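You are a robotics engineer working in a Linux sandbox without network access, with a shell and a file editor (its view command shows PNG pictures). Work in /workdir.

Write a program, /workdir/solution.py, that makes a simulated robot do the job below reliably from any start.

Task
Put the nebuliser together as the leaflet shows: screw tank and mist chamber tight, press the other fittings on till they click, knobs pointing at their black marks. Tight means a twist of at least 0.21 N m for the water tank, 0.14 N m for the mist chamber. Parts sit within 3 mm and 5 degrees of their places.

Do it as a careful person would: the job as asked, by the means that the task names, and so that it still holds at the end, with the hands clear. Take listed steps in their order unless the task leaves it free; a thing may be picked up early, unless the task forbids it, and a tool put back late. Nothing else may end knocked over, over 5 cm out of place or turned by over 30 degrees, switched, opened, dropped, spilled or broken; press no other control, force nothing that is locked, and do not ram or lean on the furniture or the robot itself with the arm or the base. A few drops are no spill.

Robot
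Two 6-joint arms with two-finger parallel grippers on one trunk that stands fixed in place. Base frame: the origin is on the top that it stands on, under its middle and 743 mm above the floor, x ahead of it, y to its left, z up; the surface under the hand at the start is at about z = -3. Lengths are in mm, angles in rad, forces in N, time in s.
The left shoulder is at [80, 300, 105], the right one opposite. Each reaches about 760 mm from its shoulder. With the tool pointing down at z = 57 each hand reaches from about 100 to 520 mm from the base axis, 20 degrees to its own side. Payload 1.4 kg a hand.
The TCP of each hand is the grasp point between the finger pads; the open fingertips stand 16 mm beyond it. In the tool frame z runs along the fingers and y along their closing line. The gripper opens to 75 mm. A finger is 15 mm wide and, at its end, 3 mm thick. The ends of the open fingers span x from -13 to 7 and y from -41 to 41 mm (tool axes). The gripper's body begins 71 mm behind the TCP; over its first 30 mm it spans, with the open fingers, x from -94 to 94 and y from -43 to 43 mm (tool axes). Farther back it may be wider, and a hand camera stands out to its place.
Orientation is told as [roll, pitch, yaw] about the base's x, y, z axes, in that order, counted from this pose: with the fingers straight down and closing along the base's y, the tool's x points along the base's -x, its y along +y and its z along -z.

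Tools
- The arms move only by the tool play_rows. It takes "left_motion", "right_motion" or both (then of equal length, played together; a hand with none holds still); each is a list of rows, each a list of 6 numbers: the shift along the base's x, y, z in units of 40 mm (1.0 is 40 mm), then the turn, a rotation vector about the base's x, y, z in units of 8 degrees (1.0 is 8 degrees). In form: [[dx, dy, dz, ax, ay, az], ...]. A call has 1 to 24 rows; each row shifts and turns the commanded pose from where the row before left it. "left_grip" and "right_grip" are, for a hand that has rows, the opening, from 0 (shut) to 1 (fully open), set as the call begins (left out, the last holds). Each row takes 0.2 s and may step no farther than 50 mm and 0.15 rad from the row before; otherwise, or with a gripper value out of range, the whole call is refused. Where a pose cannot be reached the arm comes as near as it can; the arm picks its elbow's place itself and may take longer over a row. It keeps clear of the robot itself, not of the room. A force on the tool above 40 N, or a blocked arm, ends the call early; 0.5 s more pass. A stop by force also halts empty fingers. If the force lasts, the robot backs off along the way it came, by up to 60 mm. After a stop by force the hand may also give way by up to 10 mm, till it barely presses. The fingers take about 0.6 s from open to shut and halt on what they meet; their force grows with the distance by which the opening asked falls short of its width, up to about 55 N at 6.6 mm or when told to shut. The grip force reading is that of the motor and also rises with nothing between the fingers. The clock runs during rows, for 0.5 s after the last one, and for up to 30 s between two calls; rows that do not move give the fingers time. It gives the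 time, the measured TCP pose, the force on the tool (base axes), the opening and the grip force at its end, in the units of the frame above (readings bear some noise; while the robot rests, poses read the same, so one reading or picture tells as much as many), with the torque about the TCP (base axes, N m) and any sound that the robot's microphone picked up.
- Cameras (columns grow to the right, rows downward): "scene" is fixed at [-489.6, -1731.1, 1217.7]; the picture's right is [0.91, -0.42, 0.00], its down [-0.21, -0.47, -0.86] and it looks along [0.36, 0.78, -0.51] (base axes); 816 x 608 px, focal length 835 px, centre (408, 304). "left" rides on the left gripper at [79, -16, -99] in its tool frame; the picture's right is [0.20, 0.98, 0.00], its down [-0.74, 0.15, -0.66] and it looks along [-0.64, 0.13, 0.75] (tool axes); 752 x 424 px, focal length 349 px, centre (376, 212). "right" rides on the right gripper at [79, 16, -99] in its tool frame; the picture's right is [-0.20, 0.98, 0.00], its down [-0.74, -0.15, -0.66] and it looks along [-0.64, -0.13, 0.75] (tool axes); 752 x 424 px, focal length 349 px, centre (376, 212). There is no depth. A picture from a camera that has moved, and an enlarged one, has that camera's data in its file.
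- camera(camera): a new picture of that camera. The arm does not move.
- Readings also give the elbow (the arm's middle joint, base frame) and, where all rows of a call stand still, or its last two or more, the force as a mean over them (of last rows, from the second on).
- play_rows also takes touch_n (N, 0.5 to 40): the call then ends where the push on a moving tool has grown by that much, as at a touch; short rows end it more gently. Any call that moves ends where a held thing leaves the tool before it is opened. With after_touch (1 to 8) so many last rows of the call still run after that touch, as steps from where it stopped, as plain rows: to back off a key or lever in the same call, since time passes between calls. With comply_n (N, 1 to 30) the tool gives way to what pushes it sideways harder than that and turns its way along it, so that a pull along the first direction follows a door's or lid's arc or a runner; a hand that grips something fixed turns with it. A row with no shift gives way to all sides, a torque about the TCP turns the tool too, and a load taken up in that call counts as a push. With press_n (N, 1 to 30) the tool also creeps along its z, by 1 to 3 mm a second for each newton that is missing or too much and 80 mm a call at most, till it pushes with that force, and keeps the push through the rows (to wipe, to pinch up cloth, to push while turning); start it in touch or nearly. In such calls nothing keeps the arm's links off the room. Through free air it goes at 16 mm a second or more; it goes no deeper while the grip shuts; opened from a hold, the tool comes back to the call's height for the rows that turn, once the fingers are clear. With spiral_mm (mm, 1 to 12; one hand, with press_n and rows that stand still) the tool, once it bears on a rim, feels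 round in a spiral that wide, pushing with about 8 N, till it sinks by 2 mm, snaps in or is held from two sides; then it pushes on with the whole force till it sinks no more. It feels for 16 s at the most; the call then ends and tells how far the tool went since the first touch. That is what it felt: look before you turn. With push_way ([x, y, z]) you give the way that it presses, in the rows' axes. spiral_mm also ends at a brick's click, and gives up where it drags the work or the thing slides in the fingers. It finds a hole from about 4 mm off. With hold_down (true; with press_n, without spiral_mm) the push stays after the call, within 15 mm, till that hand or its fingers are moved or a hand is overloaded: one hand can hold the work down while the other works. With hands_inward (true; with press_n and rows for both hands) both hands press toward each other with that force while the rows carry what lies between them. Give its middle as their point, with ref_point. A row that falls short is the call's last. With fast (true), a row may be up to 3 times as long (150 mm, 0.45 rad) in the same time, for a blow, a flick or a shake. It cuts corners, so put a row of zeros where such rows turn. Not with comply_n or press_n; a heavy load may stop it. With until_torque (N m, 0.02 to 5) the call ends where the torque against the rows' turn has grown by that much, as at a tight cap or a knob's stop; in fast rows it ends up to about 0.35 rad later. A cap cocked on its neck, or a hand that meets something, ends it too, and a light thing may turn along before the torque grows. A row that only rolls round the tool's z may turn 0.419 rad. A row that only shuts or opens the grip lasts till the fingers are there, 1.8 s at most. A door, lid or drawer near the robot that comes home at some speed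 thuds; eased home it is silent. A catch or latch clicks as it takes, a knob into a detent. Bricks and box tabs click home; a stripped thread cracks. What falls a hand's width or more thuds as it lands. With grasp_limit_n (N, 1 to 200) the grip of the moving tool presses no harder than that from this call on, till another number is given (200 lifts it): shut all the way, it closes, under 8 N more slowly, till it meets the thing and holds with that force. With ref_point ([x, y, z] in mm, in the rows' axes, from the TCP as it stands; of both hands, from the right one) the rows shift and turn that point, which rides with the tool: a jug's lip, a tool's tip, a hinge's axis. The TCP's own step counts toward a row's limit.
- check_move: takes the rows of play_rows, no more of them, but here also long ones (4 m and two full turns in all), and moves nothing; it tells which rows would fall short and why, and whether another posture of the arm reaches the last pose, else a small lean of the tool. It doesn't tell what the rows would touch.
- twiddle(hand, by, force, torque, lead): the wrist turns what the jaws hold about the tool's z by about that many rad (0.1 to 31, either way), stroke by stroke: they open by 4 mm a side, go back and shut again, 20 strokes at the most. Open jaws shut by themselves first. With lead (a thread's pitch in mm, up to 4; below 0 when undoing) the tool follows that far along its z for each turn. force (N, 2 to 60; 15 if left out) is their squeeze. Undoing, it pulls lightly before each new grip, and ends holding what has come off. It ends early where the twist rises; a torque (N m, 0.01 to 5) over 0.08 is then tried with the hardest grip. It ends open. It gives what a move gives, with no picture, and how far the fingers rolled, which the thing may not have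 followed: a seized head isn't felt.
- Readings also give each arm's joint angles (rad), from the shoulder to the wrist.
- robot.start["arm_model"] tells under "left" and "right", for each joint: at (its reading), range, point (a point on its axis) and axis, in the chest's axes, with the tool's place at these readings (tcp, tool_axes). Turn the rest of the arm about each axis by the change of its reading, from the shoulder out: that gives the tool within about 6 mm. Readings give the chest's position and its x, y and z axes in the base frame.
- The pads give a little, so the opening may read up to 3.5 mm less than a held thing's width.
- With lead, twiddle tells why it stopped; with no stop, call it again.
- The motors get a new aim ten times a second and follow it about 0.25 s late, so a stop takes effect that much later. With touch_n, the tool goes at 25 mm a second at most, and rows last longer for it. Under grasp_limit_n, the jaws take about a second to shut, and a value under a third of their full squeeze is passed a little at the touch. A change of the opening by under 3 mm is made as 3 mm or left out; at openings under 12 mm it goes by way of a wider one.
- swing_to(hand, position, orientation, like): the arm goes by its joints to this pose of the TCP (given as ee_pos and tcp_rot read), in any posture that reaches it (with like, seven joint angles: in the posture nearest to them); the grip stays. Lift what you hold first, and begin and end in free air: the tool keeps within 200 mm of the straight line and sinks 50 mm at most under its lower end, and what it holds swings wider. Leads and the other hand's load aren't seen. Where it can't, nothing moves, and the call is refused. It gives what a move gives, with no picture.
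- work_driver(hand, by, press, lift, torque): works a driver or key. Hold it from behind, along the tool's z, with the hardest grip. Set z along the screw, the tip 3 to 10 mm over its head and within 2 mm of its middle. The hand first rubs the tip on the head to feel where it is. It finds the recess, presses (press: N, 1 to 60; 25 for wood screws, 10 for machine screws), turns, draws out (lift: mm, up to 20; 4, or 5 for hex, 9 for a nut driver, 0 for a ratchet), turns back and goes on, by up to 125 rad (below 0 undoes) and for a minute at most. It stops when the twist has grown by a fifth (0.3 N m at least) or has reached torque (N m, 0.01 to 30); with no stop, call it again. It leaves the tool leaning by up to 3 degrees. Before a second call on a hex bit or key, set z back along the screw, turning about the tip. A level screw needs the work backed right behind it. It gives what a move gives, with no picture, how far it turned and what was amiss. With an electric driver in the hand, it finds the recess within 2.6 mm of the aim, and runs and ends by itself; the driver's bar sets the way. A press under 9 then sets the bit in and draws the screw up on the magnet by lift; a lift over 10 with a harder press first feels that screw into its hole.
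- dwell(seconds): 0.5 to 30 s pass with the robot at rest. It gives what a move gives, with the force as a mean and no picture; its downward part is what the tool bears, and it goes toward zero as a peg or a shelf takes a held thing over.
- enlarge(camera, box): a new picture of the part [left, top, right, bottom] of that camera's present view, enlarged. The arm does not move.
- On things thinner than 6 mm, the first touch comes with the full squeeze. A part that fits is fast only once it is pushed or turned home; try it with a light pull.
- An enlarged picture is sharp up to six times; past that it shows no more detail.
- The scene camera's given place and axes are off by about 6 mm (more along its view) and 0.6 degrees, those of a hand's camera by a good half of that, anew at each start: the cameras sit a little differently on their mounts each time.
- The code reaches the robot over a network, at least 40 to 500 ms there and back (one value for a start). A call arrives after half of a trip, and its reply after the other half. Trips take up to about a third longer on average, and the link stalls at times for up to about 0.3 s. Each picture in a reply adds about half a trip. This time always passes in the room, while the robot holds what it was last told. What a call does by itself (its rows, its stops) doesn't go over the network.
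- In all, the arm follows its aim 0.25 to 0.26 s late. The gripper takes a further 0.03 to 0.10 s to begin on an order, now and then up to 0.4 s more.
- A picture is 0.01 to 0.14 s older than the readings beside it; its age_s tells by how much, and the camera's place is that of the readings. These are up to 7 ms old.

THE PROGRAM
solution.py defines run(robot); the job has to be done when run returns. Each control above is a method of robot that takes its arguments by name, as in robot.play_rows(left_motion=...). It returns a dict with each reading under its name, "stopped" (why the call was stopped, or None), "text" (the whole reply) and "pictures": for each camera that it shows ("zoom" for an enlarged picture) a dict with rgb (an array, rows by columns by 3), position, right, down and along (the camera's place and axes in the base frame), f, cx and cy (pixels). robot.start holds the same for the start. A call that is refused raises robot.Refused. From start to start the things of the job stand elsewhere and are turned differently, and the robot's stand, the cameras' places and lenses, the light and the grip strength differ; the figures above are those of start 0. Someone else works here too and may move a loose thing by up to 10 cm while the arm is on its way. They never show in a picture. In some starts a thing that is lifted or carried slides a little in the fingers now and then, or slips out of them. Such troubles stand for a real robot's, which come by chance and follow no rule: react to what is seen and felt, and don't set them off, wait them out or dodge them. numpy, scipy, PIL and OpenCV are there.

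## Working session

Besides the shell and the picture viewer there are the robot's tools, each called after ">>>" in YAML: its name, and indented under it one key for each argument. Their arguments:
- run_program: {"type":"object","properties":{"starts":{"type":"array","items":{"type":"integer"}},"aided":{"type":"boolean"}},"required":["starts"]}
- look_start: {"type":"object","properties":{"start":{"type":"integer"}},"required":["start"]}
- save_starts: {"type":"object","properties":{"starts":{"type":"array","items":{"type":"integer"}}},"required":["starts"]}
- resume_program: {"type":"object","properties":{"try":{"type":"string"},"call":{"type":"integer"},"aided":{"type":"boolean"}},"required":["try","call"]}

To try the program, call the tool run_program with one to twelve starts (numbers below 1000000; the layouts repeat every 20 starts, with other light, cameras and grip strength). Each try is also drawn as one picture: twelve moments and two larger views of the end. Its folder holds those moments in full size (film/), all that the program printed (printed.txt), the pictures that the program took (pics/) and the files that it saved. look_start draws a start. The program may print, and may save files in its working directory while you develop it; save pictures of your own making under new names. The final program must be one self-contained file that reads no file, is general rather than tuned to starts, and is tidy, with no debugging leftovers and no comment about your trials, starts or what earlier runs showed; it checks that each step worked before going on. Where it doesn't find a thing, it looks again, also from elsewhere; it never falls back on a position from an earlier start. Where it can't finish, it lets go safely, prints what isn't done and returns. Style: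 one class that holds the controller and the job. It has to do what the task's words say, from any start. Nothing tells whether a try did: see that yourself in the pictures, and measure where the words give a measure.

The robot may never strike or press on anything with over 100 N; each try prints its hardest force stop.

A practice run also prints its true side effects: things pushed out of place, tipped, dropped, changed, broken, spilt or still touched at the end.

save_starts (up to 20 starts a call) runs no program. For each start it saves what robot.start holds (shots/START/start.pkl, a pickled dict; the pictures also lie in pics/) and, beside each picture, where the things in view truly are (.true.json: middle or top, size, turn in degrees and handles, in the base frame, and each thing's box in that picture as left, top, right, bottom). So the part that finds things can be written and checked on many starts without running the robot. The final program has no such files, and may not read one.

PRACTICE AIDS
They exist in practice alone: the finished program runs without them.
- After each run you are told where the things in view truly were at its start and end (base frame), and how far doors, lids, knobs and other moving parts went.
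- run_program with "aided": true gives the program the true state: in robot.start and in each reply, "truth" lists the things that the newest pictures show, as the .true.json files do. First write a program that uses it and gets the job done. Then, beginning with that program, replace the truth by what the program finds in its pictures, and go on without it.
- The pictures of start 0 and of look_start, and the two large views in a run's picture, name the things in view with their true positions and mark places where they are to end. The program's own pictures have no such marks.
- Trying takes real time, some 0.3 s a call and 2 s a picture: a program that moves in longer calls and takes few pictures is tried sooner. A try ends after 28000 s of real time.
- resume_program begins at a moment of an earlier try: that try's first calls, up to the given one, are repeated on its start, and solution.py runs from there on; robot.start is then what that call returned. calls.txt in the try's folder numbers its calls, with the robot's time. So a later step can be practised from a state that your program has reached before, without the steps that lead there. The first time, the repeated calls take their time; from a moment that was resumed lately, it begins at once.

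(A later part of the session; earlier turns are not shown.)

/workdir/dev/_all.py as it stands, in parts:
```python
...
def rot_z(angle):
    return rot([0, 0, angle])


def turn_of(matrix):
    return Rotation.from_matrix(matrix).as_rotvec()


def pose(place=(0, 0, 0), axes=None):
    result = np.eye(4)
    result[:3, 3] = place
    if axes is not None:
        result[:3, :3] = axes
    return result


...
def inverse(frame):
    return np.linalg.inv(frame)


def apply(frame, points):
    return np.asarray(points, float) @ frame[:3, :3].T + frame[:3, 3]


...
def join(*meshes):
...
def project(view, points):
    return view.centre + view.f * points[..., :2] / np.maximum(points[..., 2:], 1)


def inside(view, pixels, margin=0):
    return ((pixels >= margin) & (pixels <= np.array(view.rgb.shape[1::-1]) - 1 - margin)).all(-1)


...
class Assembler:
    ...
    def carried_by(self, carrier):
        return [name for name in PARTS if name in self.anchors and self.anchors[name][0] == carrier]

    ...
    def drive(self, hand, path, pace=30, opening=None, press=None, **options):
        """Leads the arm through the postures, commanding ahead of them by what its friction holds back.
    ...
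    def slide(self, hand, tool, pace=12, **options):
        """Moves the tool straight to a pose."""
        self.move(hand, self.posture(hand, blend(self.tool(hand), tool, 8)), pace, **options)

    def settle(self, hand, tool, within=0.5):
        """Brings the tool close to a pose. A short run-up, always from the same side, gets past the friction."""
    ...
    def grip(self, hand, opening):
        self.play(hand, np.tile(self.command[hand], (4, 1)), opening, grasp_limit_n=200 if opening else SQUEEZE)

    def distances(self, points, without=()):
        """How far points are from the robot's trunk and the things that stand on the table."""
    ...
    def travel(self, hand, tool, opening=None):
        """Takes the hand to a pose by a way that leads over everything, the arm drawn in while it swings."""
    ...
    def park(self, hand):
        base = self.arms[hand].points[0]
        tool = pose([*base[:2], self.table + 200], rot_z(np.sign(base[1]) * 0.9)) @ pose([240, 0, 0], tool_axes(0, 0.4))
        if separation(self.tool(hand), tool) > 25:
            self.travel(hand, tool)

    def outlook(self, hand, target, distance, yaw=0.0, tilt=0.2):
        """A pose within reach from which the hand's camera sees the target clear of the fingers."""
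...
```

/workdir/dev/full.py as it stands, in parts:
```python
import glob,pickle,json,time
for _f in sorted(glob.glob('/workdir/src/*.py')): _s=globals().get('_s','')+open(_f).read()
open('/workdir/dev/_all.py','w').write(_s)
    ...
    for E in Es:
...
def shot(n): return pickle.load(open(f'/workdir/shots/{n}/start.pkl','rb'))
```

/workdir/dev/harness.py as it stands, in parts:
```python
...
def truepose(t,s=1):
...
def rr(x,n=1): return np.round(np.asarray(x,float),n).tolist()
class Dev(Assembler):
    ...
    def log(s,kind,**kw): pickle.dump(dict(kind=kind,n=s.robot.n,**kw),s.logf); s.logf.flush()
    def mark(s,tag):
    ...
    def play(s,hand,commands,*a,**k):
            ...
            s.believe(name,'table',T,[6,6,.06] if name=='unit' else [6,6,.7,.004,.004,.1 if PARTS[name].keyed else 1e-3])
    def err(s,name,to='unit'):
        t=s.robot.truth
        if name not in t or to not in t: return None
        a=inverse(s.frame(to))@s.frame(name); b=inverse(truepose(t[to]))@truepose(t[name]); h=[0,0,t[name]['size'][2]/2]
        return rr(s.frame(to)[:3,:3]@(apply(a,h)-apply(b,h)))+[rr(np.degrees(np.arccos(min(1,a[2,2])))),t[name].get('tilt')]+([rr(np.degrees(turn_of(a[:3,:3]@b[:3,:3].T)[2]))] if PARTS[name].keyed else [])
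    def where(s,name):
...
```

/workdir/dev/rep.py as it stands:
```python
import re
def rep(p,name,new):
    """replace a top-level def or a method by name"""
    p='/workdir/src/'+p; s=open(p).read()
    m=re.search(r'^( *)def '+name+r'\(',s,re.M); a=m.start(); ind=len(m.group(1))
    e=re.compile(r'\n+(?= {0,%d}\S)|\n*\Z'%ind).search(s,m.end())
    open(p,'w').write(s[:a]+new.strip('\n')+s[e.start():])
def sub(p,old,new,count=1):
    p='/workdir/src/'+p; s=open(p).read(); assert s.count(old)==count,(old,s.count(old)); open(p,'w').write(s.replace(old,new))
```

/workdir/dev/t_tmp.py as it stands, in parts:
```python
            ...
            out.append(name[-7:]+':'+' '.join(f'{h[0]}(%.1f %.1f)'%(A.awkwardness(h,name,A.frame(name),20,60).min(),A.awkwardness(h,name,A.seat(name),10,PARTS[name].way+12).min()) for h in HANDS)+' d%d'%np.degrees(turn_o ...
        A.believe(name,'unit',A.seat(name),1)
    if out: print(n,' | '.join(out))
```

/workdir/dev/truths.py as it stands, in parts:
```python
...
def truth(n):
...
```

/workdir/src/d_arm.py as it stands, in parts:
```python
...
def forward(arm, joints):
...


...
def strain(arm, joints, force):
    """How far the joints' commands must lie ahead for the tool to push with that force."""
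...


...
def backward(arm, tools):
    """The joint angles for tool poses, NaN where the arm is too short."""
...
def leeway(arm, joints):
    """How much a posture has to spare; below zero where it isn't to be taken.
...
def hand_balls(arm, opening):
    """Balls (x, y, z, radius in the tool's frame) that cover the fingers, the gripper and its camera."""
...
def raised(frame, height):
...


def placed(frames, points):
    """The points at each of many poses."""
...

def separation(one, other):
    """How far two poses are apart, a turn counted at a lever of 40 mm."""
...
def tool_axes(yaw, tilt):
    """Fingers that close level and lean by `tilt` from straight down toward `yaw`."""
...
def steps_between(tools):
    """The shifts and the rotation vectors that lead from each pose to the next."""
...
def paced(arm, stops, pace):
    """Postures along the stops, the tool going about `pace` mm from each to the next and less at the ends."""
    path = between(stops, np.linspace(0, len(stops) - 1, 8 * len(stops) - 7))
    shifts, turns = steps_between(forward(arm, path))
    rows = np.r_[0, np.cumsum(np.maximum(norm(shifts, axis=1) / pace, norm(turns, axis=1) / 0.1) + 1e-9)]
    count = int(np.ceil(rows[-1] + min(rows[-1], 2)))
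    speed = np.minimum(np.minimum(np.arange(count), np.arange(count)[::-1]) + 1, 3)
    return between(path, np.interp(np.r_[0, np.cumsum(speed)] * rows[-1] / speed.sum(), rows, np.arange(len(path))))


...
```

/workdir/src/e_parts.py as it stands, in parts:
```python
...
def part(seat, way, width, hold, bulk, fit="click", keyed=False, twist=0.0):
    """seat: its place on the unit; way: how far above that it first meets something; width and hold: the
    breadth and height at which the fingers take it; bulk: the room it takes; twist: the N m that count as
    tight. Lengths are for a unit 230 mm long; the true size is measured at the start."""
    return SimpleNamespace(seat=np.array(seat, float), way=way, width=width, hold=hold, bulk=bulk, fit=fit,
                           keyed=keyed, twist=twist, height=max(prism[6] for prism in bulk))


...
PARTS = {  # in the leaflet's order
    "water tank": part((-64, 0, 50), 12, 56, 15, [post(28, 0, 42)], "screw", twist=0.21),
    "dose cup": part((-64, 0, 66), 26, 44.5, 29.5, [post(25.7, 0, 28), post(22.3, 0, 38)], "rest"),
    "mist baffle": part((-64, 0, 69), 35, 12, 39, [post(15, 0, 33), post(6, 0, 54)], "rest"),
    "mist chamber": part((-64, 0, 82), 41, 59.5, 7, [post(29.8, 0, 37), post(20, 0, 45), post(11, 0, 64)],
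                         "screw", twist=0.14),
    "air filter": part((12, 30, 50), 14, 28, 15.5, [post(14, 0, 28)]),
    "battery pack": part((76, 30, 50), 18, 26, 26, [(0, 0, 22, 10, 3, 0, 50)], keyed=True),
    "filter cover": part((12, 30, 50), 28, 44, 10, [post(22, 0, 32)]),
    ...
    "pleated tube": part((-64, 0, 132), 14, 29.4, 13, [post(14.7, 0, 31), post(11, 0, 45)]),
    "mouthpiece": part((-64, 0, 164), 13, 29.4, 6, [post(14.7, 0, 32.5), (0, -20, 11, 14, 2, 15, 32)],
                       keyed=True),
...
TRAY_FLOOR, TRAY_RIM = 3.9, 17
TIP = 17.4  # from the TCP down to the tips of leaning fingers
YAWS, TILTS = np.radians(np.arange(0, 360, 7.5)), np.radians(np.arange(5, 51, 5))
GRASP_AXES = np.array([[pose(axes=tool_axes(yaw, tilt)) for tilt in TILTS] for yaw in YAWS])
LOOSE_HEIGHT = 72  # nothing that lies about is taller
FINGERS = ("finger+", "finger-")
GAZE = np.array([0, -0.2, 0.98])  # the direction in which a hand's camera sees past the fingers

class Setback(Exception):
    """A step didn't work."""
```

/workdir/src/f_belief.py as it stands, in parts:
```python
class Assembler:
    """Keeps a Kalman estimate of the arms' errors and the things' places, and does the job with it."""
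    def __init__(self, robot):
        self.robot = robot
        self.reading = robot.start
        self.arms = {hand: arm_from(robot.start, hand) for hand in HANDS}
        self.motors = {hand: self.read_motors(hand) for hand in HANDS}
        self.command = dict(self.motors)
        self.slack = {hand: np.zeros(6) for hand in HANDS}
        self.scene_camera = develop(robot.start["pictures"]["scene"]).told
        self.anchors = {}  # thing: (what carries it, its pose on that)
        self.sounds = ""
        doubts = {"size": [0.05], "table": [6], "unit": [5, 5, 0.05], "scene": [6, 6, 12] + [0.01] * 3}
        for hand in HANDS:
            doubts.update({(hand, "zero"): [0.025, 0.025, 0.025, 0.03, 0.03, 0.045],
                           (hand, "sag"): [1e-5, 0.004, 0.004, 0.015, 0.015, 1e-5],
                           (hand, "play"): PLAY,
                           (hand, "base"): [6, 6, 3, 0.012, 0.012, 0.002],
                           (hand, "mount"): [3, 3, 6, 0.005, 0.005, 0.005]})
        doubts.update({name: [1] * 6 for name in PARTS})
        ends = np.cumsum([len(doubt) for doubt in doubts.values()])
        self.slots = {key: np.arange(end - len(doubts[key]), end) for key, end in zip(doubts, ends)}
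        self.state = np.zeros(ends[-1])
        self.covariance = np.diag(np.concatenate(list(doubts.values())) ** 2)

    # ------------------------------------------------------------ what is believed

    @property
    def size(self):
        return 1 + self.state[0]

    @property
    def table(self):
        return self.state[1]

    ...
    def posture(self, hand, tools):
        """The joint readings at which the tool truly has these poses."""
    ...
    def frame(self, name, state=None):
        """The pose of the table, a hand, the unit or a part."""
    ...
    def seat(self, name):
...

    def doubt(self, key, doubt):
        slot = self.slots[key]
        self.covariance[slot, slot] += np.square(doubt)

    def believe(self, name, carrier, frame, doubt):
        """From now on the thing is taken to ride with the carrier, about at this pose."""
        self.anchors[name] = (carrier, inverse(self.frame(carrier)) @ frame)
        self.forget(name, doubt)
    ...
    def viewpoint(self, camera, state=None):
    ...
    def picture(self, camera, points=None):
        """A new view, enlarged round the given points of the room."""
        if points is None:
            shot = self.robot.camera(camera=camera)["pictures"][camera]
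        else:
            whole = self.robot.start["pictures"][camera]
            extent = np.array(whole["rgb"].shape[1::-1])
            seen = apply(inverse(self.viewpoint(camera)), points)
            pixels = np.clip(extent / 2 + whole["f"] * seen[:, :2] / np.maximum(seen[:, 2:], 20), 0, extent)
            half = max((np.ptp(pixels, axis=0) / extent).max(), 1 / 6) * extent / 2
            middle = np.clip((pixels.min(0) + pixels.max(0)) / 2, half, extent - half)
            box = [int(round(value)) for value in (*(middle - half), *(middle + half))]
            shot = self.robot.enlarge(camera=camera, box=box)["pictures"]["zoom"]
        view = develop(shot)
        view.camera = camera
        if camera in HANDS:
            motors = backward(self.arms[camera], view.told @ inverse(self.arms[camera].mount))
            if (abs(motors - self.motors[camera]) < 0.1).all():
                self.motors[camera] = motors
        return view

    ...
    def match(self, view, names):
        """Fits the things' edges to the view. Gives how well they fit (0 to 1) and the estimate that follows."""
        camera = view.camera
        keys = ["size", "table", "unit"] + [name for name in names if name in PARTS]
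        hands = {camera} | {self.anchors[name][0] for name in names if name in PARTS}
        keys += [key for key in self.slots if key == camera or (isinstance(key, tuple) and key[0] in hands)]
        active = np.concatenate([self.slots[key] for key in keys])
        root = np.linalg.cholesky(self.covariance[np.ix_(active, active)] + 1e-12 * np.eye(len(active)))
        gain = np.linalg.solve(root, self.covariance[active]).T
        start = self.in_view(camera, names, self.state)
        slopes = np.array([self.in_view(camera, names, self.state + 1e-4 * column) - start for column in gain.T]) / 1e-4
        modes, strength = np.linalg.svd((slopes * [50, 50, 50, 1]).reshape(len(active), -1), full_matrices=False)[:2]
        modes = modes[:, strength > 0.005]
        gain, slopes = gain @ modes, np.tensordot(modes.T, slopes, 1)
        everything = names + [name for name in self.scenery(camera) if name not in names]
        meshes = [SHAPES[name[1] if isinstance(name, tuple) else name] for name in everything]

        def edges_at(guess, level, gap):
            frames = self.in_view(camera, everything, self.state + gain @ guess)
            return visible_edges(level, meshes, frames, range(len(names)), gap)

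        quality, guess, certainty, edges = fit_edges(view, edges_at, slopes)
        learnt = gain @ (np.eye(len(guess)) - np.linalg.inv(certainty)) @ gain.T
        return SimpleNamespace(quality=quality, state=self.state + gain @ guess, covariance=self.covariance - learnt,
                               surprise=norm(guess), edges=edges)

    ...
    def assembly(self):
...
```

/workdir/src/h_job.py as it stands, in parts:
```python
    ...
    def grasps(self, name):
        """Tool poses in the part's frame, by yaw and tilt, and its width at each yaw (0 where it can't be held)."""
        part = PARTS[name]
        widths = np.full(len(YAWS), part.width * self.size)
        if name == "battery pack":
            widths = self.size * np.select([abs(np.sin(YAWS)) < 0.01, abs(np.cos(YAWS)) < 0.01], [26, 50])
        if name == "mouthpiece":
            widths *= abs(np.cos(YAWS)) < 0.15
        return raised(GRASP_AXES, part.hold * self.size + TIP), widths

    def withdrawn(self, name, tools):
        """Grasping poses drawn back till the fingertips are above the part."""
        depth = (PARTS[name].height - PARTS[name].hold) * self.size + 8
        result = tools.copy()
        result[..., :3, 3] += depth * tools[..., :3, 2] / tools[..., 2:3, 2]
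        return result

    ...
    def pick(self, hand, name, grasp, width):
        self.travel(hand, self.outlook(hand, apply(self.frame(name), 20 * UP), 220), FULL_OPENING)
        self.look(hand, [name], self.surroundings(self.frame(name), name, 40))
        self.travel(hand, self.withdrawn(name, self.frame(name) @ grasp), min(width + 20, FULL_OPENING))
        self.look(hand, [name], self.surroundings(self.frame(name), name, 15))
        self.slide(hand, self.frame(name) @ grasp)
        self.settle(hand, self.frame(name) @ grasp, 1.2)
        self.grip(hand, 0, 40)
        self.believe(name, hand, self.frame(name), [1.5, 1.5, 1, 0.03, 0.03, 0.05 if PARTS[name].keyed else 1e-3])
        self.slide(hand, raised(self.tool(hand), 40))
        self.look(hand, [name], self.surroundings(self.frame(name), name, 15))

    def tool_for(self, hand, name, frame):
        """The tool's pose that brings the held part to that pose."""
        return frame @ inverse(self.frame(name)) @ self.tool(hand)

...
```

View /workdir/pics/a.png

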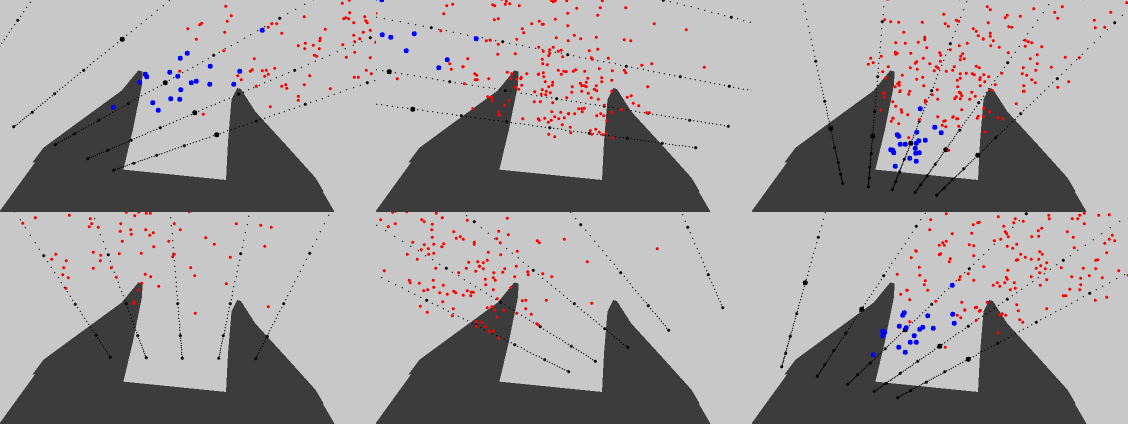

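```bash
cd /workdir/dev && python - <<'E'
from rep import *
sub('f_belief.py','''        self.sounds = ""
''','''        self.spots = []  # places where a part has stood, so that another can be put down there
        self.heard = ""
''')
sub('f_belief.py','''    # ------------------------------------------------------------ what is believed
''','''    def call(self, control, **arguments):
        try:
            reply = getattr(self.robot, control)(**arguments)
        except self.robot.Refused as refusal:
            raise Setback(f"{control} was refused ({refusal})")
        self.heard += "".join(line for line in reply["text"].splitlines() if line.startswith("heard"))
        return reply

    # ------------------------------------------------------------ what is believed
''')
sub('f_belief.py','self.robot.camera(camera=camera)','self.call("camera", camera=camera)')
sub('f_belief.py','self.robot.enlarge(camera=camera','self.call("enlarge", camera=camera')
sub('f_belief.py','return SimpleNamespace(quality=quality, state','return SimpleNamespace(quality=quality * (norm(guess) < 7), state')
rep('f_belief.py','fit','''
    def fit(self, view, names, shift=None):
        """Learns from the view where the things are. False if they aren\'t about where they were believed.

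        `shift` tells how far the first of them may have gone unnoticed."""
        match = self.match(view, names)
        if shift is not None:
            known = self.covariance.copy()
            self.doubt(names[0], shift)
            shifted, self.covariance = self.match(view, names), known
            if shifted.quality > match.quality + 0.03:
                match = shifted
        if match.quality < GOOD_FIT:
            return False
        self.state, self.covariance = match.state, match.covariance
        return True
''')
rep('f_belief.py','doubt','''
    def doubt(self, key, doubt):
        slot = self.slots[key]
        if key in PARTS and not PARTS[key].keyed:
            doubt = [*doubt[:5], 1e-4]
        self.covariance[slot, slot] += np.square(doubt)
''')
rep('f_belief.py','surroundings','''
    def close_up(self, hand, name, margin):
        """A view of a part, enlarged to that many mm round it."""
        radius, top = PARTS[name].radius * self.size + margin, PARTS[name].height * self.size
        points = [(radius * np.cos(angle), radius * np.sin(angle), z)
                  for angle in np.arange(8) * np.pi / 4 for z in (-margin, top + margin / 2)]
        return self.picture(hand, apply(self.frame(name), points))
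''')
sub('e_parts.py','height=max(prism[6] for prism in bulk))','''height=max(prism[6] for prism in bulk),
                           radius=max(np.hypot(*prism[:2]) + np.hypot(*prism[2:4]) + prism[4] for prism in bulk))''')
sub('e_parts.py','class Setback','''# Doubts about a pose: shifts along x, y and z, then turns about them (for the unit: x, y and its turn).
STANDING = [5, 5, 0.7, 0.004, 0.004, 0.1]
GRASPED = [1.5, 1.5, 1, 0.04, 0.04, 0.04]
SLID = [3, 3, 4, 0.1, 0.1, 0.1]
FITTED = [0.4, 0.4, 1.5, 0.01, 0.01, 0.05]
UNIT_TOUCHED, UNIT_PUSHED = [0.7, 0.7, 0.008], [6, 6, 0.06]


class Setback''')
sub('e_parts.py','fingers\n\n\n# Doubts','fingers\n\n# Doubts')
E
sed -i "s/truepose(t),1)/truepose(t),[1]*(3 if k=='unit' else 6))/; s/A.seat(name),1)/A.seat(name),[1]*6)/" t_plan.py
cat > ../src/h_find.py <<'E'
    # ------------------------------------------------------------ finding things

    def detect(self, view, name):
        raise NotImplementedError

    def search(self, names):
        """Looks over the table from one place after another till the things are found."""
        for x, y, yaw in LOOKOUTS:
            for hand, side in zip(HANDS, (1, -1)):
                if all(name in self.anchors for name in names):
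                    return
                self.travel(hand, self.outlook(hand, np.array([x, side * y, self.table]), 330, side * yaw, 0), FULL_OPENING)
                view = self.picture(hand)
                for name in names:
                    if name not in self.anchors:
                        self.detect(view, name)
        missing = [name for name in names if name not in self.anchors]
        if missing:
            raise Setback("not found: " + ", ".join(missing))

    def locate(self, name):
        """Looks at where a thing was last, and searches for it if it is gone."""
        for _ in range(3):
            self.search([name])
            place = apply(self.frame(name), 20 * UP)
            hand = HANDS[int(place[1] < 0)]
            for yaw in (0, -np.sign(place[1]) * 0.8):
                self.travel(hand, self.outlook(hand, place, 280 if name == "unit" else 220, yaw), FULL_OPENING)
                if name == "unit" and self.fit(self.picture(hand), self.assembly(), UNIT_PUSHED):
                    return
                if name != "unit" and self.fit(self.close_up(hand, name, 35), [name], STANDING):
                    return
            del self.anchors[name]
            self.detect(self.picture(hand), name)
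        raise Setback(f"the {name} can't be made out")

    def survey(self):
        """Finds everything, and learns the arms' errors from seeing the fingers and the unit from several sides."""
        self.search(["unit"])
        for hand in HANDS:
            for distance, yaw, tilt in ((260, 0, 0.35), (230, 0.7, 0.2), (230, -0.7, 0.5)):
                self.travel(hand, self.outlook(hand, apply(self.frame("unit"), 50 * UP), distance, yaw, tilt))
                view = self.picture(hand)
                self.fit(view, [(hand, finger) for finger in FINGERS])
                self.fit(view, ["unit"])
        self.search(list(PARTS))

E
rm ../src/h_job.py; cat > ../src/i_job.py <<'E'
    # ------------------------------------------------------------ choosing grasps

    def grasps(self, name):
        """Tool poses in the part's frame, by yaw and tilt, and its width at each yaw (0 where it can't be held)."""
        part = PARTS[name]
        widths = np.full(len(YAWS), part.width * self.size)
        if name == "battery pack":
            widths = self.size * np.select([abs(np.sin(YAWS)) < 0.01, abs(np.cos(YAWS)) < 0.01], [26, 50])
        if name == "mouthpiece":
            widths *= abs(np.cos(YAWS)) < 0.15
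        return raised(GRASP_AXES, part.hold * self.size + TIP), widths

    def withdrawn(self, name, tools):
        """Grasping poses drawn back till the fingertips are above the part."""
        depth = (PARTS[name].height - PARTS[name].hold) * self.size + 8
        result = tools.copy()
        result[..., :3, 3] += depth * tools[..., :3, 2] / tools[..., 2:3, 2]
        return result

    def room(self, hand, name, tools, opening):
        """How far the hand at work on a part is, at each tool pose, from everything else."""
        balls = hand_balls(self.arms[hand], min(opening, FULL_OPENING))
        points = placed(tools, balls[:, :3])
        over_rim = np.where(balls[:, 2] < -30, points[..., 2] - self.table - TRAY_RIM, np.inf)
        return (np.minimum(self.distances(points, [name]), over_rim) - balls[:, 3] + 8 * (balls[:, 2] > 5)).min(-1)

    def awkwardness(self, name, frame, gap, lift):
        """For each hand and grasp on the part at this pose: how cramped the arm and the opened fingers are."""
        grasps, widths = self.grasps(name)
        tools = frame @ grasps
        stages, costs = np.array([tools, self.withdrawn(name, tools), raised(tools, lift)]), []
        for hand in HANDS:
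            joints = self.posture(hand, stages)
            spare, room = leeway(self.arms[hand], joints).min(0), np.zeros(tools.shape[:2])
            for width in np.unique(widths[widths > 0]):
                some = (spare > 0.04) & (widths == width)[:, None]
                room[some] = self.room(hand, name, stages[:, some], width + gap).min(0)
            cost = (4 / np.maximum(room, 0.1)) ** 2 + (0.08 / np.maximum(spare, 0.01)) ** 2
            cost += ((TILTS - 0.3) / 0.5) ** 2 + (joints[0, ..., 5] / 2) ** 2
            costs.append(np.where((room > 1) & (spare > 0.04), cost, np.inf))
        return np.array(costs)

    def leg(self, name, take, put, goal):
        """The easiest way to carry a part to a pose, given the awkwardness at both ends."""
        grasps, widths = self.grasps(name)
        same_grasp = np.where(np.eye(len(YAWS)) + (not PARTS[name].keyed), 0, np.inf)[..., None]
        total = take[:, :, None] + put[:, None] + same_grasp
        hand, first, second, tilt = np.unravel_index(total.argmin(), total.shape)
        return SimpleNamespace(cost=total.min(), hand=HANDS[hand], grasp=grasps[first, tilt], width=widths[first],
                               goal=goal, spin=pose(axes=rot_z(YAWS[second] - YAWS[first])))

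    def free_places(self, name):
        """Poses at which the part can be put down."""
        return [pose(spot, rot_z(yaw)) for spot in self.spots for yaw in YAWS[::4]
                if self.distances(spot[None] + 10 * UP, [name])[0] > PARTS[name].radius * self.size + 3]

    def plan(self, name):
        """The next leg of a part's way: to its seat (no goal), or to where it can be taken anew."""
        take = self.awkwardness(name, self.frame(name), 20, 50)
        put = self.awkwardness(name, self.seat(name), 10, PARTS[name].way * self.size + 15)
        legs = [self.leg(name, take, put, None)]
        if legs[0].cost > 4:
            for place in self.free_places(name):
                there = self.awkwardness(name, place, 20, 50)
                legs.append(self.leg(name, take, there, place))
                legs[-1].cost += 3 + 1.5 * self.leg(name, there, put, None).cost
        best = min(legs, key=lambda leg: leg.cost)
        if best.cost == np.inf:
            raise Setback(f"no hand can bring the {name} to its place")
        return best

    # ------------------------------------------------------------ carrying

    def tool_for(self, hand, name, frame):
        """The tool's pose that brings the held part to that pose."""
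        return frame @ inverse(self.frame(name)) @ self.tool(hand)

    def off_seat(self, name):
        return inverse(self.seat(name)) @ self.frame(name)

    def engaged(self, name):
        """Whether the part has entered its seat."""
        x, y, z = self.off_seat(name)[:3, 3]
        return np.hypot(x, y) < 8 and z < PARTS[name].way * self.size - 3.5

    def grasp(self, name, leg):
        hand = leg.hand
        self.travel(hand, self.withdrawn(name, self.frame(name) @ leg.grasp), leg.width + 20)
        if not self.fit(self.close_up(hand, name, 15), [name], STANDING):
            raise Setback(f"the {name} isn't where it was")
        tool = self.frame(name) @ leg.grasp
        self.settle(hand, self.withdrawn(name, tool), 4)
        self.slide(hand, tool)
        self.settle(hand, tool, 1.2)
        self.grip(hand, 0)
        if abs(self.opening(hand) + 1 - leg.width) > 4:
            self.let_go(hand, name, leg.width + 20)
            raise Setback(f"the fingers missed the {name}")
        self.believe(name, hand, self.frame(name), GRASPED)

    def look_at_load(self, hand, name, view):
        if not self.fit(view, [name], SLID):
            raise Setback(f"the {name} doesn't sit in the fingers as it did")

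    def let_go(self, hand, name, opening):
        self.drive(hand, [self.joints(hand)], press=0)
        self.grip(hand, opening)
        self.slide(hand, self.withdrawn(name, self.tool(hand)))

    def put_down(self, hand, name, place):
        self.travel(hand, self.tool_for(hand, name, raised(place, 25)))
        self.fit(self.close_up(hand, name, 15), [name], SLID)
        self.slide(hand, self.tool_for(hand, name, raised(place, -1)), 6, press=3)
        self.believe(name, "table", place, STANDING)
        self.let_go(hand, name, self.opening(hand) + 20)

    def line_up(self, hand, name, spin):
        """Brings the held part just over its seat, by sight of both."""
        way = PARTS[name].way * self.size
        self.travel(hand, self.tool_for(hand, name, raised(self.seat(name) @ spin, way + 15)))
        for turn in range(5):
            view = self.close_up(hand, name, 30) if turn else self.picture(hand)
            self.look_at_load(hand, name, view)
            if not self.fit(view, self.assembly(), None if turn else UNIT_PUSHED):
                raise Setback("the unit isn't where it was")
            goal = raised(self.seat(name) @ spin, way + 4)
            if turn and separation(self.frame(name), raised(goal, self.frame(name)[2, 3] - goal[2, 3])) < 0.5 + 0.2 * turn:
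                return
            self.settle(hand, self.tool_for(hand, name, goal))

    # ------------------------------------------------------------ fastening

    def bear_down(self, hand, line, force):
        """Pushes straight down with the tool near the upright through `line`, jiggling so that nothing binds."""
        arm, place = self.arms[hand], self.tool(hand)[:3, 3]
        joints = self.posture(hand, pose(place + (line[:3, 3] - place) * [0.4, 0.4, 0], line[:3, :3])) - self.slack[hand]
        sideways = 3 * np.array([(0, 0), (1, 0), (0, 1), (-1, 0), (0, -1), (0.5, 0), (0, 0), (0, 0)])
        return self.play(hand, joints + strain(arm, joints, np.c_[sideways, np.full(len(sideways), -force)]))

    def insert(self, hand, name, spin):
        """Lowers the part into its seat. Gives the tool's pose on the line along which it goes in."""
        line = self.tool_for(hand, name, raised(self.seat(name) @ spin, 6))
        self.slide(hand, line, 4, press=2)
        for force in (6, 10):
            self.bear_down(hand, line, force)
            self.note('in', hand, name, force)
            if self.engaged(name):
                return line
        self.drive(hand, [self.joints(hand)], press=0)
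        self.play(hand, np.tile(self.command[hand], (4, 1)), press_n=9, spiral_mm=5, push_way=[0, 0, -1])
        self.command[hand] = self.motors[hand]
        self.note('spiral', hand, name, 9)
        if not self.engaged(name):
            raise Setback(f"the {name} doesn't go in")
        return pose(self.tool(hand)[:3, 3], line[:3, :3])

    def press_home(self, hand, name, line):
        """Presses harder and harder. True if the part clicked."""
        for force in (14, 19, 24, 28, 32) if PARTS[name].fit == "click" else (14, 20):
            if "snap" in self.heard or "click" in self.heard or not self.bear_down(hand, line, force):
                break
            self.note('press', hand, name, force)
        return "snap" in self.heard or "click" in self.heard

    def screw(self, hand, name):
        """Turns the held part clockwise about its own axis, stroke by stroke. True once it is tight."""
        arm, opening = self.arms[hand], self.opening(hand) + 13
        axis, first = pose(self.seat(name)[:3, 3] * [1, 1, 0]), self.tool(hand)

        def arc(angles):
            level = raised(first, self.tool(hand)[2, 3] - first[2, 3])
            return np.array([axis @ pose(axes=rot_z(angle)) @ inverse(axis) @ level for angle in angles])

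        def angle_now():
            return turn_of(self.tool(hand)[:3, :3] @ first[:3, :3].T)[2]

        def sweep(angle, **options):
            return self.drive(hand, self.posture(hand, arc(np.linspace(angle_now(), angle, 24)[1:])), **options)

        angles = np.linspace(-2.5, 2.5, 51)
        cramped = self.room(hand, name, arc(angles), opening) < 4
        blocked = angles[cramped | (leeway(arm, self.posture(hand, arc(angles))) < 0.08)]
        low, high = blocked[blocked < -0.15].max(initial=-2.5) + 0.1, blocked[blocked > 0.15].min(initial=2.5) - 0.1
        turned_by, snug = 0.0, False
        while turned_by < 18:
            before = angle_now()
            if before < low + 0.1:
                self.drive(hand, [self.joints(hand)], press=0)
                self.grip(hand, opening)
                sweep(min(high, low + 1.0) if snug else high)
                self.settle(hand, arc([angle_now()])[0], 1.2)
                self.grip(hand, 0)
                before = angle_now()
            if snug:
                sweep(before - 0.09, press=5)
            else:
                sweep(low, press=6, until_torque=0.3)
            turned_by += max(before - angle_now(), 0.1)
            twist = self.reading[hand + "_torque"][2]
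            self.note('turn', hand, name, np.degrees(turned_by))
            if snug and twist > PARTS[name].twist + 0.35:
                return True
            snug = twist > 0.25
        return False

    def attempt(self, name):
        """Takes the part one leg on its way. True if it is then fitted."""
        part = PARTS[name]
        self.locate(name)
        leg, entered = self.plan(name), self.engaged(name)
        hand, self.heard = leg.hand, ""
        self.grasp(name, leg)
        if entered:
            leg.spin = pose(axes=rot_z(0 if part.keyed else turn_of(self.off_seat(name)[:3, :3])[2]))
        else:
            self.slide(hand, raised(self.tool(hand), 40))
            self.look_at_load(hand, name, self.close_up(hand, name, 15))
            if leg.goal is not None:
                self.put_down(hand, name, leg.goal @ leg.spin)
                return False
            self.line_up(hand, name, leg.spin)
        line = self.insert(hand, name, leg.spin)
        fast = self.screw(hand, name) if part.fit == "screw" else self.press_home(hand, name, line) or part.fit == "rest"
        self.believe(name, "unit", self.seat(name), FITTED)
        self.doubt("unit", UNIT_TOUCHED)
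        self.let_go(hand, name, leg.width + 10)
        view = self.close_up(hand, name, 30)
        self.fit(view, [other for other in self.assembly() if other != name], UNIT_PUSHED)
        seen = self.fit(view, [name], SLID)
        return fast and seen and norm(self.off_seat(name)[:3, 3]) < 3
E
cat >> ../src/e_parts.py <<'E'
E
python - <<'E'
from rep import *
sub('e_parts.py','FINGERS = (','''LOOKOUTS = [(300, 50, 0), (330, 300, 0), (300, 250, -1.2), (300, 450, 0), (220, 180, -0.6), (420, 200, 0.5),
            (260, 450, 0.8), (200, 0, 0), (190, 330, -1.4)]  # where the left hand looks (x, y) and how it is turned
FINGERS = (''')
s=open('harness.py').read()
s=s.replace('''    def err(s,name''','''    def detect(s,view,name):
        t=s.robot.truth.get(name)
        if name not in [f.replace('nebuliser ','') for f in s.robot.fresh]: return False
        p=apply(inverse(s.viewpoint(view.camera)),t['centre'])
        if not inside(view,project(view,p),25) or p[2]>480: return False
        if t['tilt']>10: raise RuntimeError('lying '+name)
        rng=np.random.default_rng(s.robot.n)
        T=truepose(t)@pose([*rng.normal(size=2)*2,0],rot_z(rng.normal()*0.04)); T[2,3]=s.table+(name!='unit')*TRAY_FLOOR
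        s.believe(name,'table',T,[20,20,.08] if name=='unit' else STANDING)
        if not s.fit(view,[name]): del s.anchors[name]; return False
        if name not in('unit','pleated tube') and len(s.spots)<10: s.spots.append(s.frame(name)[:3,3])
        return True
    def note(s,tag,h,name,x):
        o=s.reading; print('    ',tag,rr(x,0),rr(s.off_seat(name)[:3,3]),'F',o[h+'_force'],'Tz',o[h+'_torque'][2],'w',o[h+'_gripper_width'])
    def plan(s,name):
        t=time.time(); l=super().plan(name); print('  plan',name,l.hand,'cost',rr(l.cost,2),'tilt',rr(np.degrees(np.arccos(-l.grasp[2,2]))),'w',rr(l.width),'relay' if l.goal is not None else '',rr(time.time()-t),'s'); return l
    def insert(s,h,name,spin):
        print('  ALIGN',name,'err',s.err(name),*s.where(name)[:6]); s.log('align',name=name,err=s.err(name),where=s.where(name)); s._spin=spin; s.mark('over '+name); return super().insert(h,name,spin)
    def attempt(s,name):
        s.mark('attempt '+name); r=super().attempt(name); o=s.off_seat(name)
        print('  END',name,r,*s.where(name),'| seen',rr(o[:3,3]),rr(np.degrees(turn_of(o[:3,:3])))); s.log('end',name=name,ok=r,where=s.where(name),seen=o); return r
    def err(s,name''')
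open('harness.py','w').write(s)
E
cat > t_plan.py <<'E'
from truths import *
class Fake:
    Refused=Exception
    def __init__(s,n): s.start=shot(n)
def world(n):
    A=Assembler(Fake(n)); T=truth(n); A.state[0]=T['unit']['size'][0]/230-1; A.state[1]=T['unit']['foot_top_z'][0]
    for k,t in T.items():
        if k=='unit' or k in PARTS: A.believe(k,'table',truepose(t),[1]*(3 if k=='unit' else 6))
        if k in PARTS and k!='pleated tube': A.spots.append(A.frame(k)[:3,3])
    return A,T
if __name__=='__main__':
  rng=np.random.default_rng(int(sys.argv[1]))
  for n in range(20):
    A,T=world(n); out=[]; t=time.time()
    if int(sys.argv[1]): A.state[A.slots['unit']]=[0,0,np.pi*rng.integers(2)+rng.uniform(-.4,.4)]
    for name in PARTS:
        for k in range(3*(name in T)):
            try: p=A.plan(name)
            except Setback: out.append(name+' NONE'); break
            if p.cost>1.5 or k: out.append(f'{name[-4:]}:{p.hand[0]}{np.degrees(np.arccos(-p.grasp[2,2])):.0f}/{p.cost:.1f}'+('>' if p.goal is not None else ''))
            if p.goal is None: break
            A.believe(name,'table',p.goal@p.spin,[1]*6)
        A.believe(name,'unit',A.seat(name),[1]*6)
    print(n,*out,'%.0fs'%(time.time()-t))
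E
python t_plan.py 0
```

```text
0 knob:r5/2.6 iece:r15/5.2> iece:r20/0.9 4s
1 2s
2 pack:r30/1.6 knob:r25/2.2 iece:r15/4.6> iece:l25/0.7 5s
3 1s
4 2s
5 pack:r15/4.5> pack:l15/0.8 knob:l30/3.9 knob:r15/3.9> knob:l15/0.4 iece:r15/5.2> iece:l30/1.2 12s
6 pack:r20/4.2> pack:r20/0.4 knob:r25/2.6 iece:r15/6.2> iece:l40/2.0 6s
7 knob:r15/1.5 2s
8 knob:r15/4.3> knob:l25/0.5 iece:r15/4.7> iece:l30/0.8 9s
9 1s
10 iece:r15/4.6> iece:l30/0.8 4s
11 pack:r15/4.0> pack:l20/0.3 knob:r15/3.9> knob:l15/0.2 iece:r15/4.1> iece:l20/0.5 12s
12 2s
13 pack:r15/3.9> pack:l20/0.3 knob:r15/3.8> knob:l15/0.3 iece:r15/3.9> iece:l20/0.3 12s
14 pack:r15/4.0> pack:r15/0.2 knob:r15/3.5 iece:r15/5.1> iece:l30/1.0 6s
15 pack:r15/2.9 iece:l40/3.1 1s
16 pack:r10/3.3 knob:r15/2.2 iece:r15/5.5> iece:r25/1.1 4s
17 pack:r20/4.2> pack:r20/0.4 knob:r25/2.4 iece:r30/4.9> iece:l25/0.9 6s
18 iece:r30/5.1> iece:l20/1.0 4s
19 iece:r15/5.3> iece:l35/1.4 4s
```

```bash
cd /workdir/dev && cat >> ../src/i_job.py <<'E'

    def free_hands(self):
        """Puts down what is still held and lifts both hands clear."""
        for hand in HANDS:
            self.drive(hand, [self.joints(hand)], press=0)
            for name in self.carried_by(hand):
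                if self.opening(hand) < 2.5:
                    del self.anchors[name]
                    continue
                places = self.free_places(name)
                tools = self.tool_for(hand, name, np.array(places))
                spare = np.minimum(leeway(self.arms[hand], self.posture(hand, np.array([tools, raised(tools, 30)]))).min(0),
                                   self.room(hand, name, tools, self.opening(hand) + 20) / 50)
                self.put_down(hand, name, places[spare.argmax()])

    def fit_part(self, name):
        for _ in range(7):
            try:
                if self.attempt(name):
                    return
            except Setback as setback:
                print(f"{name}: {setback}; trying again")
                self.free_hands()
                self.locate("unit")
        raise Setback(f"the {name} can't be fitted")

    def assemble(self):
        to_do = list(PARTS)
        try:
            self.survey()
            while to_do:
                self.fit_part(to_do[0])
                to_do.pop(0)
        except Setback as setback:
            print(f"Stopped: {setback}. Not fitted: {', '.join(to_do)}.")
        self.free_hands()
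        for hand in HANDS:
            self.park(hand)


def run(robot):
    Assembler(robot).assemble()
E
cat > ../solution.py <<'E'
import sys; sys.path.insert(0,'/workdir/dev')
from harness import *
def run(robot):
    A=Dev(robot); t=time.time()
    try: A.assemble()
    except Exception: traceback.print_exc(file=sys.stdout)
    print('real',time.time()-t,' '*2500)
E
cp ../solution.py whole.py; python t_plan.py 1 | grep -c NONE; python t_plan.py 2 | grep NONE
```

```text
0
```

>>> run_program:
  starts: [5]
  aided: true

```text
start 5: the program ran to its end; ended at 322 s after 137 calls; force stops 0; side effects: none; picture: runs/022_start5/film.png
truly, at the start (base frame, mm): nebuliser unit middle [287.0, 173.0, 27.0], turned 101.0 degrees; dose cup middle [174.0, 358.0, 15.0], turned -76.0 degrees; mist baffle middle [220.0, 436.0, 24.0], turned -76.0 degrees; air filter middle [296.0, -118.0, 9.0], turned -76.0 degrees; water tank middle [267.0, 508.0, 17.0], turned -76.0 degrees; mist chamber middle [143.0, 481.0, 29.0], turned -76.0 degrees; pleated tube middle [297.0, 390.0, 19.0], turned -76.0 degrees; mouthpiece middle [402.0, -19.0, 12.0], turned -76.0 degrees; filter cover middle [288.0, -43.0, 12.0], turned -76.0 degrees; battery pack middle [443.0, -141.0, 21.0], turned -56.0 degrees; timer knob middle [303.0, -194.0, 4.0], turned -51.0 degrees; mist knob middle [374.0, -173.0, 4.0], turned -111.0 degrees; nebuliser leaflet middle [522.0, 224.0, 123.0], turned -76.0 degrees; controls tray middle [358.0, -102.0, -3.0], turned -76.0 degrees; chamber tray middle [221.0, 431.0, -1.0], turned -76.0 degrees
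truly, at the end (base frame, mm): nebuliser unit middle [287.0, 173.0, 27.0], turned 101.0 degrees; dose cup middle [174.0, 358.0, 15.0], turned -76.0 degrees; mist baffle middle [220.0, 436.0, 24.0], turned -76.0 degrees; air filter middle [296.0, -118.0, 9.0], turned -76.0 degrees; water tank middle [300.0, 106.0, 66.0], turned 155.0 degrees; mist chamber middle [143.0, 481.0, 29.0], turned -76.0 degrees; pleated tube middle [297.0, 390.0, 19.0], turned -76.0 degrees; mouthpiece middle [402.0, -19.0, 12.0], turned -76.0 degrees; filter cover middle [288.0, -43.0, 12.0], turned -76.0 degrees; battery pack middle [443.0, -141.0, 21.0], turned -56.0 degrees; timer knob middle [303.0, -194.0, 4.0], turned -51.0 degrees; mist knob middle [374.0, -173.0, 4.0], turned -111.0 degrees; chamber tray middle [221.0, 431.0, -1.0], turned -76.0 degrees; nebuliser leaflet middle [522.0, 224.0, 123.0], turned -76.0 degrees
```

```bash
cd /workdir && cut -c1-170 runs/022_start5/printed.txt | head -120
```

```text
   fit #2 left ['unit'] q 0.81 s 1.4
   fit #4 left ['f', 'f'] q 0.72 s 2.0
   fit #4 left ['unit'] q 0.83 s 2.1
   fit #6 left ['f', 'f'] q 0.73 s 0.4
   fit #6 left ['unit'] q 0.82 s 2.1
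   fit #8 left ['f', 'f'] q 0.72 s 0.4
   fit #8 left ['unit'] q 0.80 s 0.6
   fit #12 right ['f', 'f'] q 0.66 s 2.1
   fit #12 right ['unit'] q 0.79 s 2.8
   fit #14 right ['f', 'f'] q 0.70 s 0.9
   fit #14 right ['unit'] q 0.79 s 1.4
   fit #16 right ['f', 'f'] q 0.71 s 0.4
   fit #16 right ['unit'] q 0.80 s 2.6
   fit #20 left ['air filter'] q 0.00 s 0.0
   fit #20 left ['battery pack'] q 0.80 s 1.3
   fit #20 left ['filter cover'] q 0.75 s 0.8
   fit #20 left ['timer knob'] q 0.00 s 0.0
   fit #20 left ['mist knob'] q 0.82 s 0.5
   fit #20 left ['mouthpiece'] q 0.75 s 0.2
   fit #23 right ['mist baffle'] q 0.81 s 1.0
   fit #23 right ['air filter'] q 0.83 s 0.8
   fit #23 right ['timer knob'] q 0.84 s 0.8
   fit #25 left ['water tank'] q 0.74 s 1.2
   fit #25 left ['pleated tube'] q 0.63 s 0.4
   fit #33 left ['mist chamber'] q 0.79 s 0.9
   fit #46 left ['dose cup'] q 0.80 s 0.9
== attempt water tank @46 t=112.4
   fit #48 left ['water tank'] q 0.75 s 1.4
   fit #48 left ['water tank'] q 0.75 s 1.0
  plan water tank left cost 0.28 tilt 15.0 w 59.4  0.2 s
   fit #50 left ['water tank'] q 0.69 s 1.7
   fit #50 left ['water tank'] q 0.69 s 0.9
   fit #54 left ['water tank'] q 0.67 s 0.8
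   fit #54 left ['water tank'] q 0.67 s 0.3
   fit #57 left ['water tank'] q 0.70 s 0.3
   fit #57 left ['water tank'] q 0.72 s 0.1
   fit #57 left ['unit'] q 0.78 s 1.1
   fit #57 left ['unit'] q 0.78 s 0.1
   fit #62 left ['water tank'] q 0.65 s 0.3
   fit #62 left ['water tank'] q 0.67 s 0.1
   fit #62 left ['unit'] q 0.76 s 0.8
   fit #67 left ['water tank'] q 0.66 s 0.5
   fit #67 left ['water tank'] q 0.66 s 0.2
   fit #67 left ['unit'] q 0.77 s 1.0
  ALIGN water tank err [-0.7, -0.3, 0.7, 0.3, 1] off seat [0.3, -0.2, 15.3] yaw 99.0 tilt 1
== over water tank @67 t=151.8
     in 6.0 [0.1, -0.1, 5.0] F [0.4, -1.3, 6.4] Tz 0.02 w 57.3
     turn 68.0 [-0.3, -0.3, 4.4] F [0.8, -1.0, 6.0] Tz 0.12 w 57.3
   #76 stopped in row 4 (left hand): the torque grew by the amount asked; the commanded pose is now the measured one ['stopped in row 4 (left hand): the torque grew by th
     turn 79.0 [0.4, -0.3, 5.7] F [-1.9, 0.6, -0.3] Tz -0.05 w 57.9
   #77 stopped in row 7 (left hand): the torque grew by the amount asked; the commanded pose is now the measured one ['stopped in row 7 (left hand): the torque grew by th
     turn 105.0 [-0.0, -0.7, 5.4] F [-1.0, 1.5, 0.4] Tz -0.09 w 57.9
   #78 stopped in row 5 (left hand): the torque grew by the amount asked; the commanded pose is now the measured one ['stopped in row 5 (left hand): the torque grew by th
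     turn 119.0 [0.0, -0.8, 5.5] F [0.9, 0.7, 0.8] Tz -0.08 w 57.9
   #79 stopped in row 3 (left hand): the torque grew by the amount asked; the commanded pose is now the measured one ['stopped in row 3 (left hand): the torque grew by th
     turn 125.0 [0.1, -0.7, 5.5] F [-0.7, 0.7, 0.5] Tz -0.1 w 57.9
     turn 242.0 [-0.6, -0.2, 3.5] F [-0.3, 2.8, 3.4] Tz 0.12 w 57.9
   #86 stopped in row 18 (left hand): the torque grew by the amount asked; the commanded pose is now the measured one ['stopped in row 18 (left hand): the torque grew by 
     turn 326.0 [0.5, 0.1, 2.8] F [-1.6, 0.8, 1.0] Tz -0.13 w 57.9
     turn 410.0 [0.6, -0.8, 1.2] F [-0.5, 1.5, 3.7] Tz 0.5 w 57.9
     turn 416.0 [1.0, -0.4, -0.9] F [-5.7, 1.7, 1.6] Tz 0.83 w 58.2
   fit #99 left ['unit'] q 0.76 s 1.2
   fit #99 left ['unit'] q 0.76 s 1.4
   fit #99 left ['water tank'] q 0.64 s 1.3
   fit #99 left ['water tank'] q 0.64 s 0.2
  END water tank True off seat [-0.6, 0.0, 0.2] yaw 54.0 tilt 0 unit [287.0, 173.0] 101.0 | seen [-0.3, -0.2, 0.4] [-0.2, 0.6, 0.0]
== attempt dose cup @99 t=233.8
   #100 None ["left hand out of reach, approached as far as the arm can: row 22 (row 22: the arm would meet the robot's body; short by 10.0 mm and 0.0 rad)"]
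dose cup: the left arm was stopped (out of reach); trying again
   fit #104 left ['unit', 'water tank'] q 0.81 s 1.3
   fit #104 left ['unit', 'water tank'] q 0.81 s 0.7
== attempt dose cup @104 t=246.5
   #105 None ["left hand out of reach, approached as far as the arm can: row 16 (row 16: the arm would meet the robot's body; short by 3.0 mm and 0.017 rad)"]
dose cup: the left arm was stopped (out of reach); trying again
   fit #109 left ['unit', 'water tank'] q 0.81 s 1.1
   fit #109 left ['unit', 'water tank'] q 0.81 s 0.8
== attempt dose cup @109 t=257.9
   #110 None ["left hand out of reach, approached as far as the arm can: row 16 (row 16: the arm would meet the robot's body; short by 3.0 mm and 0.017 rad)"]
dose cup: the left arm was stopped (out of reach); trying again
   fit #114 left ['unit', 'water tank'] q 0.81 s 0.9
   fit #114 left ['unit', 'water tank'] q 0.81 s 0.6
== attempt dose cup @114 t=269.2
   #115 None ["left hand out of reach, approached as far as the arm can: row 16 (row 16: the arm would meet the robot's body; short by 3.0 mm and 0.017 rad)"]
dose cup: the left arm was stopped (out of reach); trying again
   fit #119 left ['unit', 'water tank'] q 0.81 s 0.9
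   fit #119 left ['unit', 'water tank'] q 0.81 s 0.5
== attempt dose cup @119 t=280.6
   #120 None ["left hand out of reach, approached as far as the arm can: row 16 (row 16: the arm would meet the robot's body; short by 5.0 mm and 0.017 rad)"]
dose cup: the left arm was stopped (out of reach); trying again
   fit #124 left ['unit', 'water tank'] q 0.81 s 0.5
   fit #124 left ['unit', 'water tank'] q 0.80 s 0.4
== attempt dose cup @124 t=291.7
   #125 None ["left hand out of reach, approached as far as the arm can: row 16 (row 16: the arm would meet the robot's body; short by 3.0 mm and 0.017 rad)"]
dose cup: the left arm was stopped (out of reach); trying again
   fit #129 left ['unit', 'water tank'] q 0.81 s 0.9
   fit #129 left ['unit', 'water tank'] q 0.81 s 0.9
== attempt dose cup @129 t=303.1
   #130 None ["left hand out of reach, approached as far as the arm can: row 16 (row 16: the arm would meet the robot's body; short by 3.0 mm and 0.017 rad)"]
dose cup: the left arm was stopped (out of reach); trying again
   fit #134 left ['unit', 'water tank'] q 0.81 s 0.6
   fit #134 left ['unit', 'water tank'] q 0.81 s 0.3
Stopped: the dose cup can't be fitted. Not fitted: dose cup, mist baffle, mist chamber, air filter, battery pack, filter cover, timer knob, mist knob, pleated tube, mouth
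real 216.29503655433655                                                                                                                                                   
```

```bash
cd /workdir && sed -i 's|norm(shifts, axis=1) / pace, norm(turns, axis=1) / 0.1) + 1e-9|norm(shifts, axis=1), 300 * norm(turns, axis=1)) / pace + 1e-9|' src/d_arm.py && sed -i 's|sweep(low, press=6, until_torque=0.3)|sweep(low, pace=15, press=6, until_torque=0.3)|' src/i_job.py && cat > solution.py <<'E'
import sys; sys.path.insert(0,'/workdir/dev')
from harness import *
def run(robot):
    A=Dev(robot); A.park('left'); A.park('right'); rng=np.random.default_rng(0)
    h='right'; arm=A.arms[h]; A.travel(h,pose([370,-300,150],tool_axes(0,.4))); C=forward(arm,A.command[h]); S=[]
    while len(S)<260:
        R=tool_axes(rng.uniform(-1.8,1.8),rng.uniform(-.2,.8)); z=rng.uniform(20,260)
        T=np.array([C]+[pose(arm.points[0]*[1,1,0]+[r,0,z],R) for r in np.linspace(290,92,23)])
        q=backward(arm,T); ok=np.nan_to_num(np.minimum(q-arm.limits[:,0],arm.limits[:,1]-q).min(-1),nan=-1)>.02
        if ok.sum()<20: continue
        T=T[ok]; s,t=steps_between(T)
        o=robot.check_move(right_motion=np.c_[s/40,np.degrees(t)/8].tolist()); S.append((q[ok],o['text']))
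    pickle.dump(S,open('id.pkl','wb')); print(S[0][1][:600]); print(S[1][1][:600])
E
```

```text
(no output)
```

>>> run_program:
  starts: [5]
  aided: true

```text
start 5: the program ran to its end; ended at 60 s after 263 calls; force stops 0; side effects: none; picture: runs/023_start5/film.png
truly, at the start (base frame, mm): nebuliser unit middle [287.0, 173.0, 27.0], turned 101.0 degrees; dose cup middle [174.0, 358.0, 15.0], turned -76.0 degrees; mist baffle middle [220.0, 436.0, 24.0], turned -76.0 degrees; air filter middle [296.0, -118.0, 9.0], turned -76.0 degrees; water tank middle [267.0, 508.0, 17.0], turned -76.0 degrees; mist chamber middle [143.0, 481.0, 29.0], turned -76.0 degrees; pleated tube middle [297.0, 390.0, 19.0], turned -76.0 degrees; mouthpiece middle [402.0, -19.0, 12.0], turned -76.0 degrees; filter cover middle [288.0, -43.0, 12.0], turned -76.0 degrees; battery pack middle [443.0, -141.0, 21.0], turned -56.0 degrees; timer knob middle [303.0, -194.0, 4.0], turned -51.0 degrees; mist knob middle [374.0, -173.0, 4.0], turned -111.0 degrees; nebuliser leaflet middle [522.0, 224.0, 123.0], turned -76.0 degrees; controls tray middle [358.0, -102.0, -3.0], turned -76.0 degrees; chamber tray middle [221.0, 431.0, -1.0], turned -76.0 degrees
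truly, at the end (base frame, mm): nebuliser unit middle [287.0, 173.0, 27.0], turned 101.0 degrees; dose cup middle [174.0, 358.0, 15.0], turned -76.0 degrees; mist baffle middle [220.0, 436.0, 24.0], turned -76.0 degrees; air filter middle [296.0, -118.0, 9.0], turned -76.0 degrees; water tank middle [267.0, 508.0, 17.0], turned -76.0 degrees; mist chamber middle [143.0, 481.0, 29.0], turned -76.0 degrees; pleated tube middle [297.0, 390.0, 19.0], turned -76.0 degrees; mouthpiece middle [402.0, -19.0, 12.0], turned -76.0 degrees; filter cover middle [288.0, -43.0, 12.0], turned -76.0 degrees; battery pack middle [443.0, -141.0, 21.0], turned -56.0 degrees; timer knob middle [303.0, -194.0, 4.0], turned -51.0 degrees; mist knob middle [374.0, -173.0, 4.0], turned -111.0 degrees; chamber tray middle [221.0, 431.0, -1.0], turned -76.0 degrees; controls tray middle [358.0, -102.0, -3.0], turned -76.0 degrees; nebuliser leaflet middle [522.0, 224.0, 123.0], turned -76.0 degrees
right hand would fall short: row 16, 17, 18, 19, 20, 21, 22, 23 (row 16: the arm would meet the robot's body; short by 4.0 mm and 0.0 rad; no clear posture reaches the last pose from here; it does with the tool turned by [0.454, 0.244, 0.035] rad about the base axes)
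every row is in reach
```

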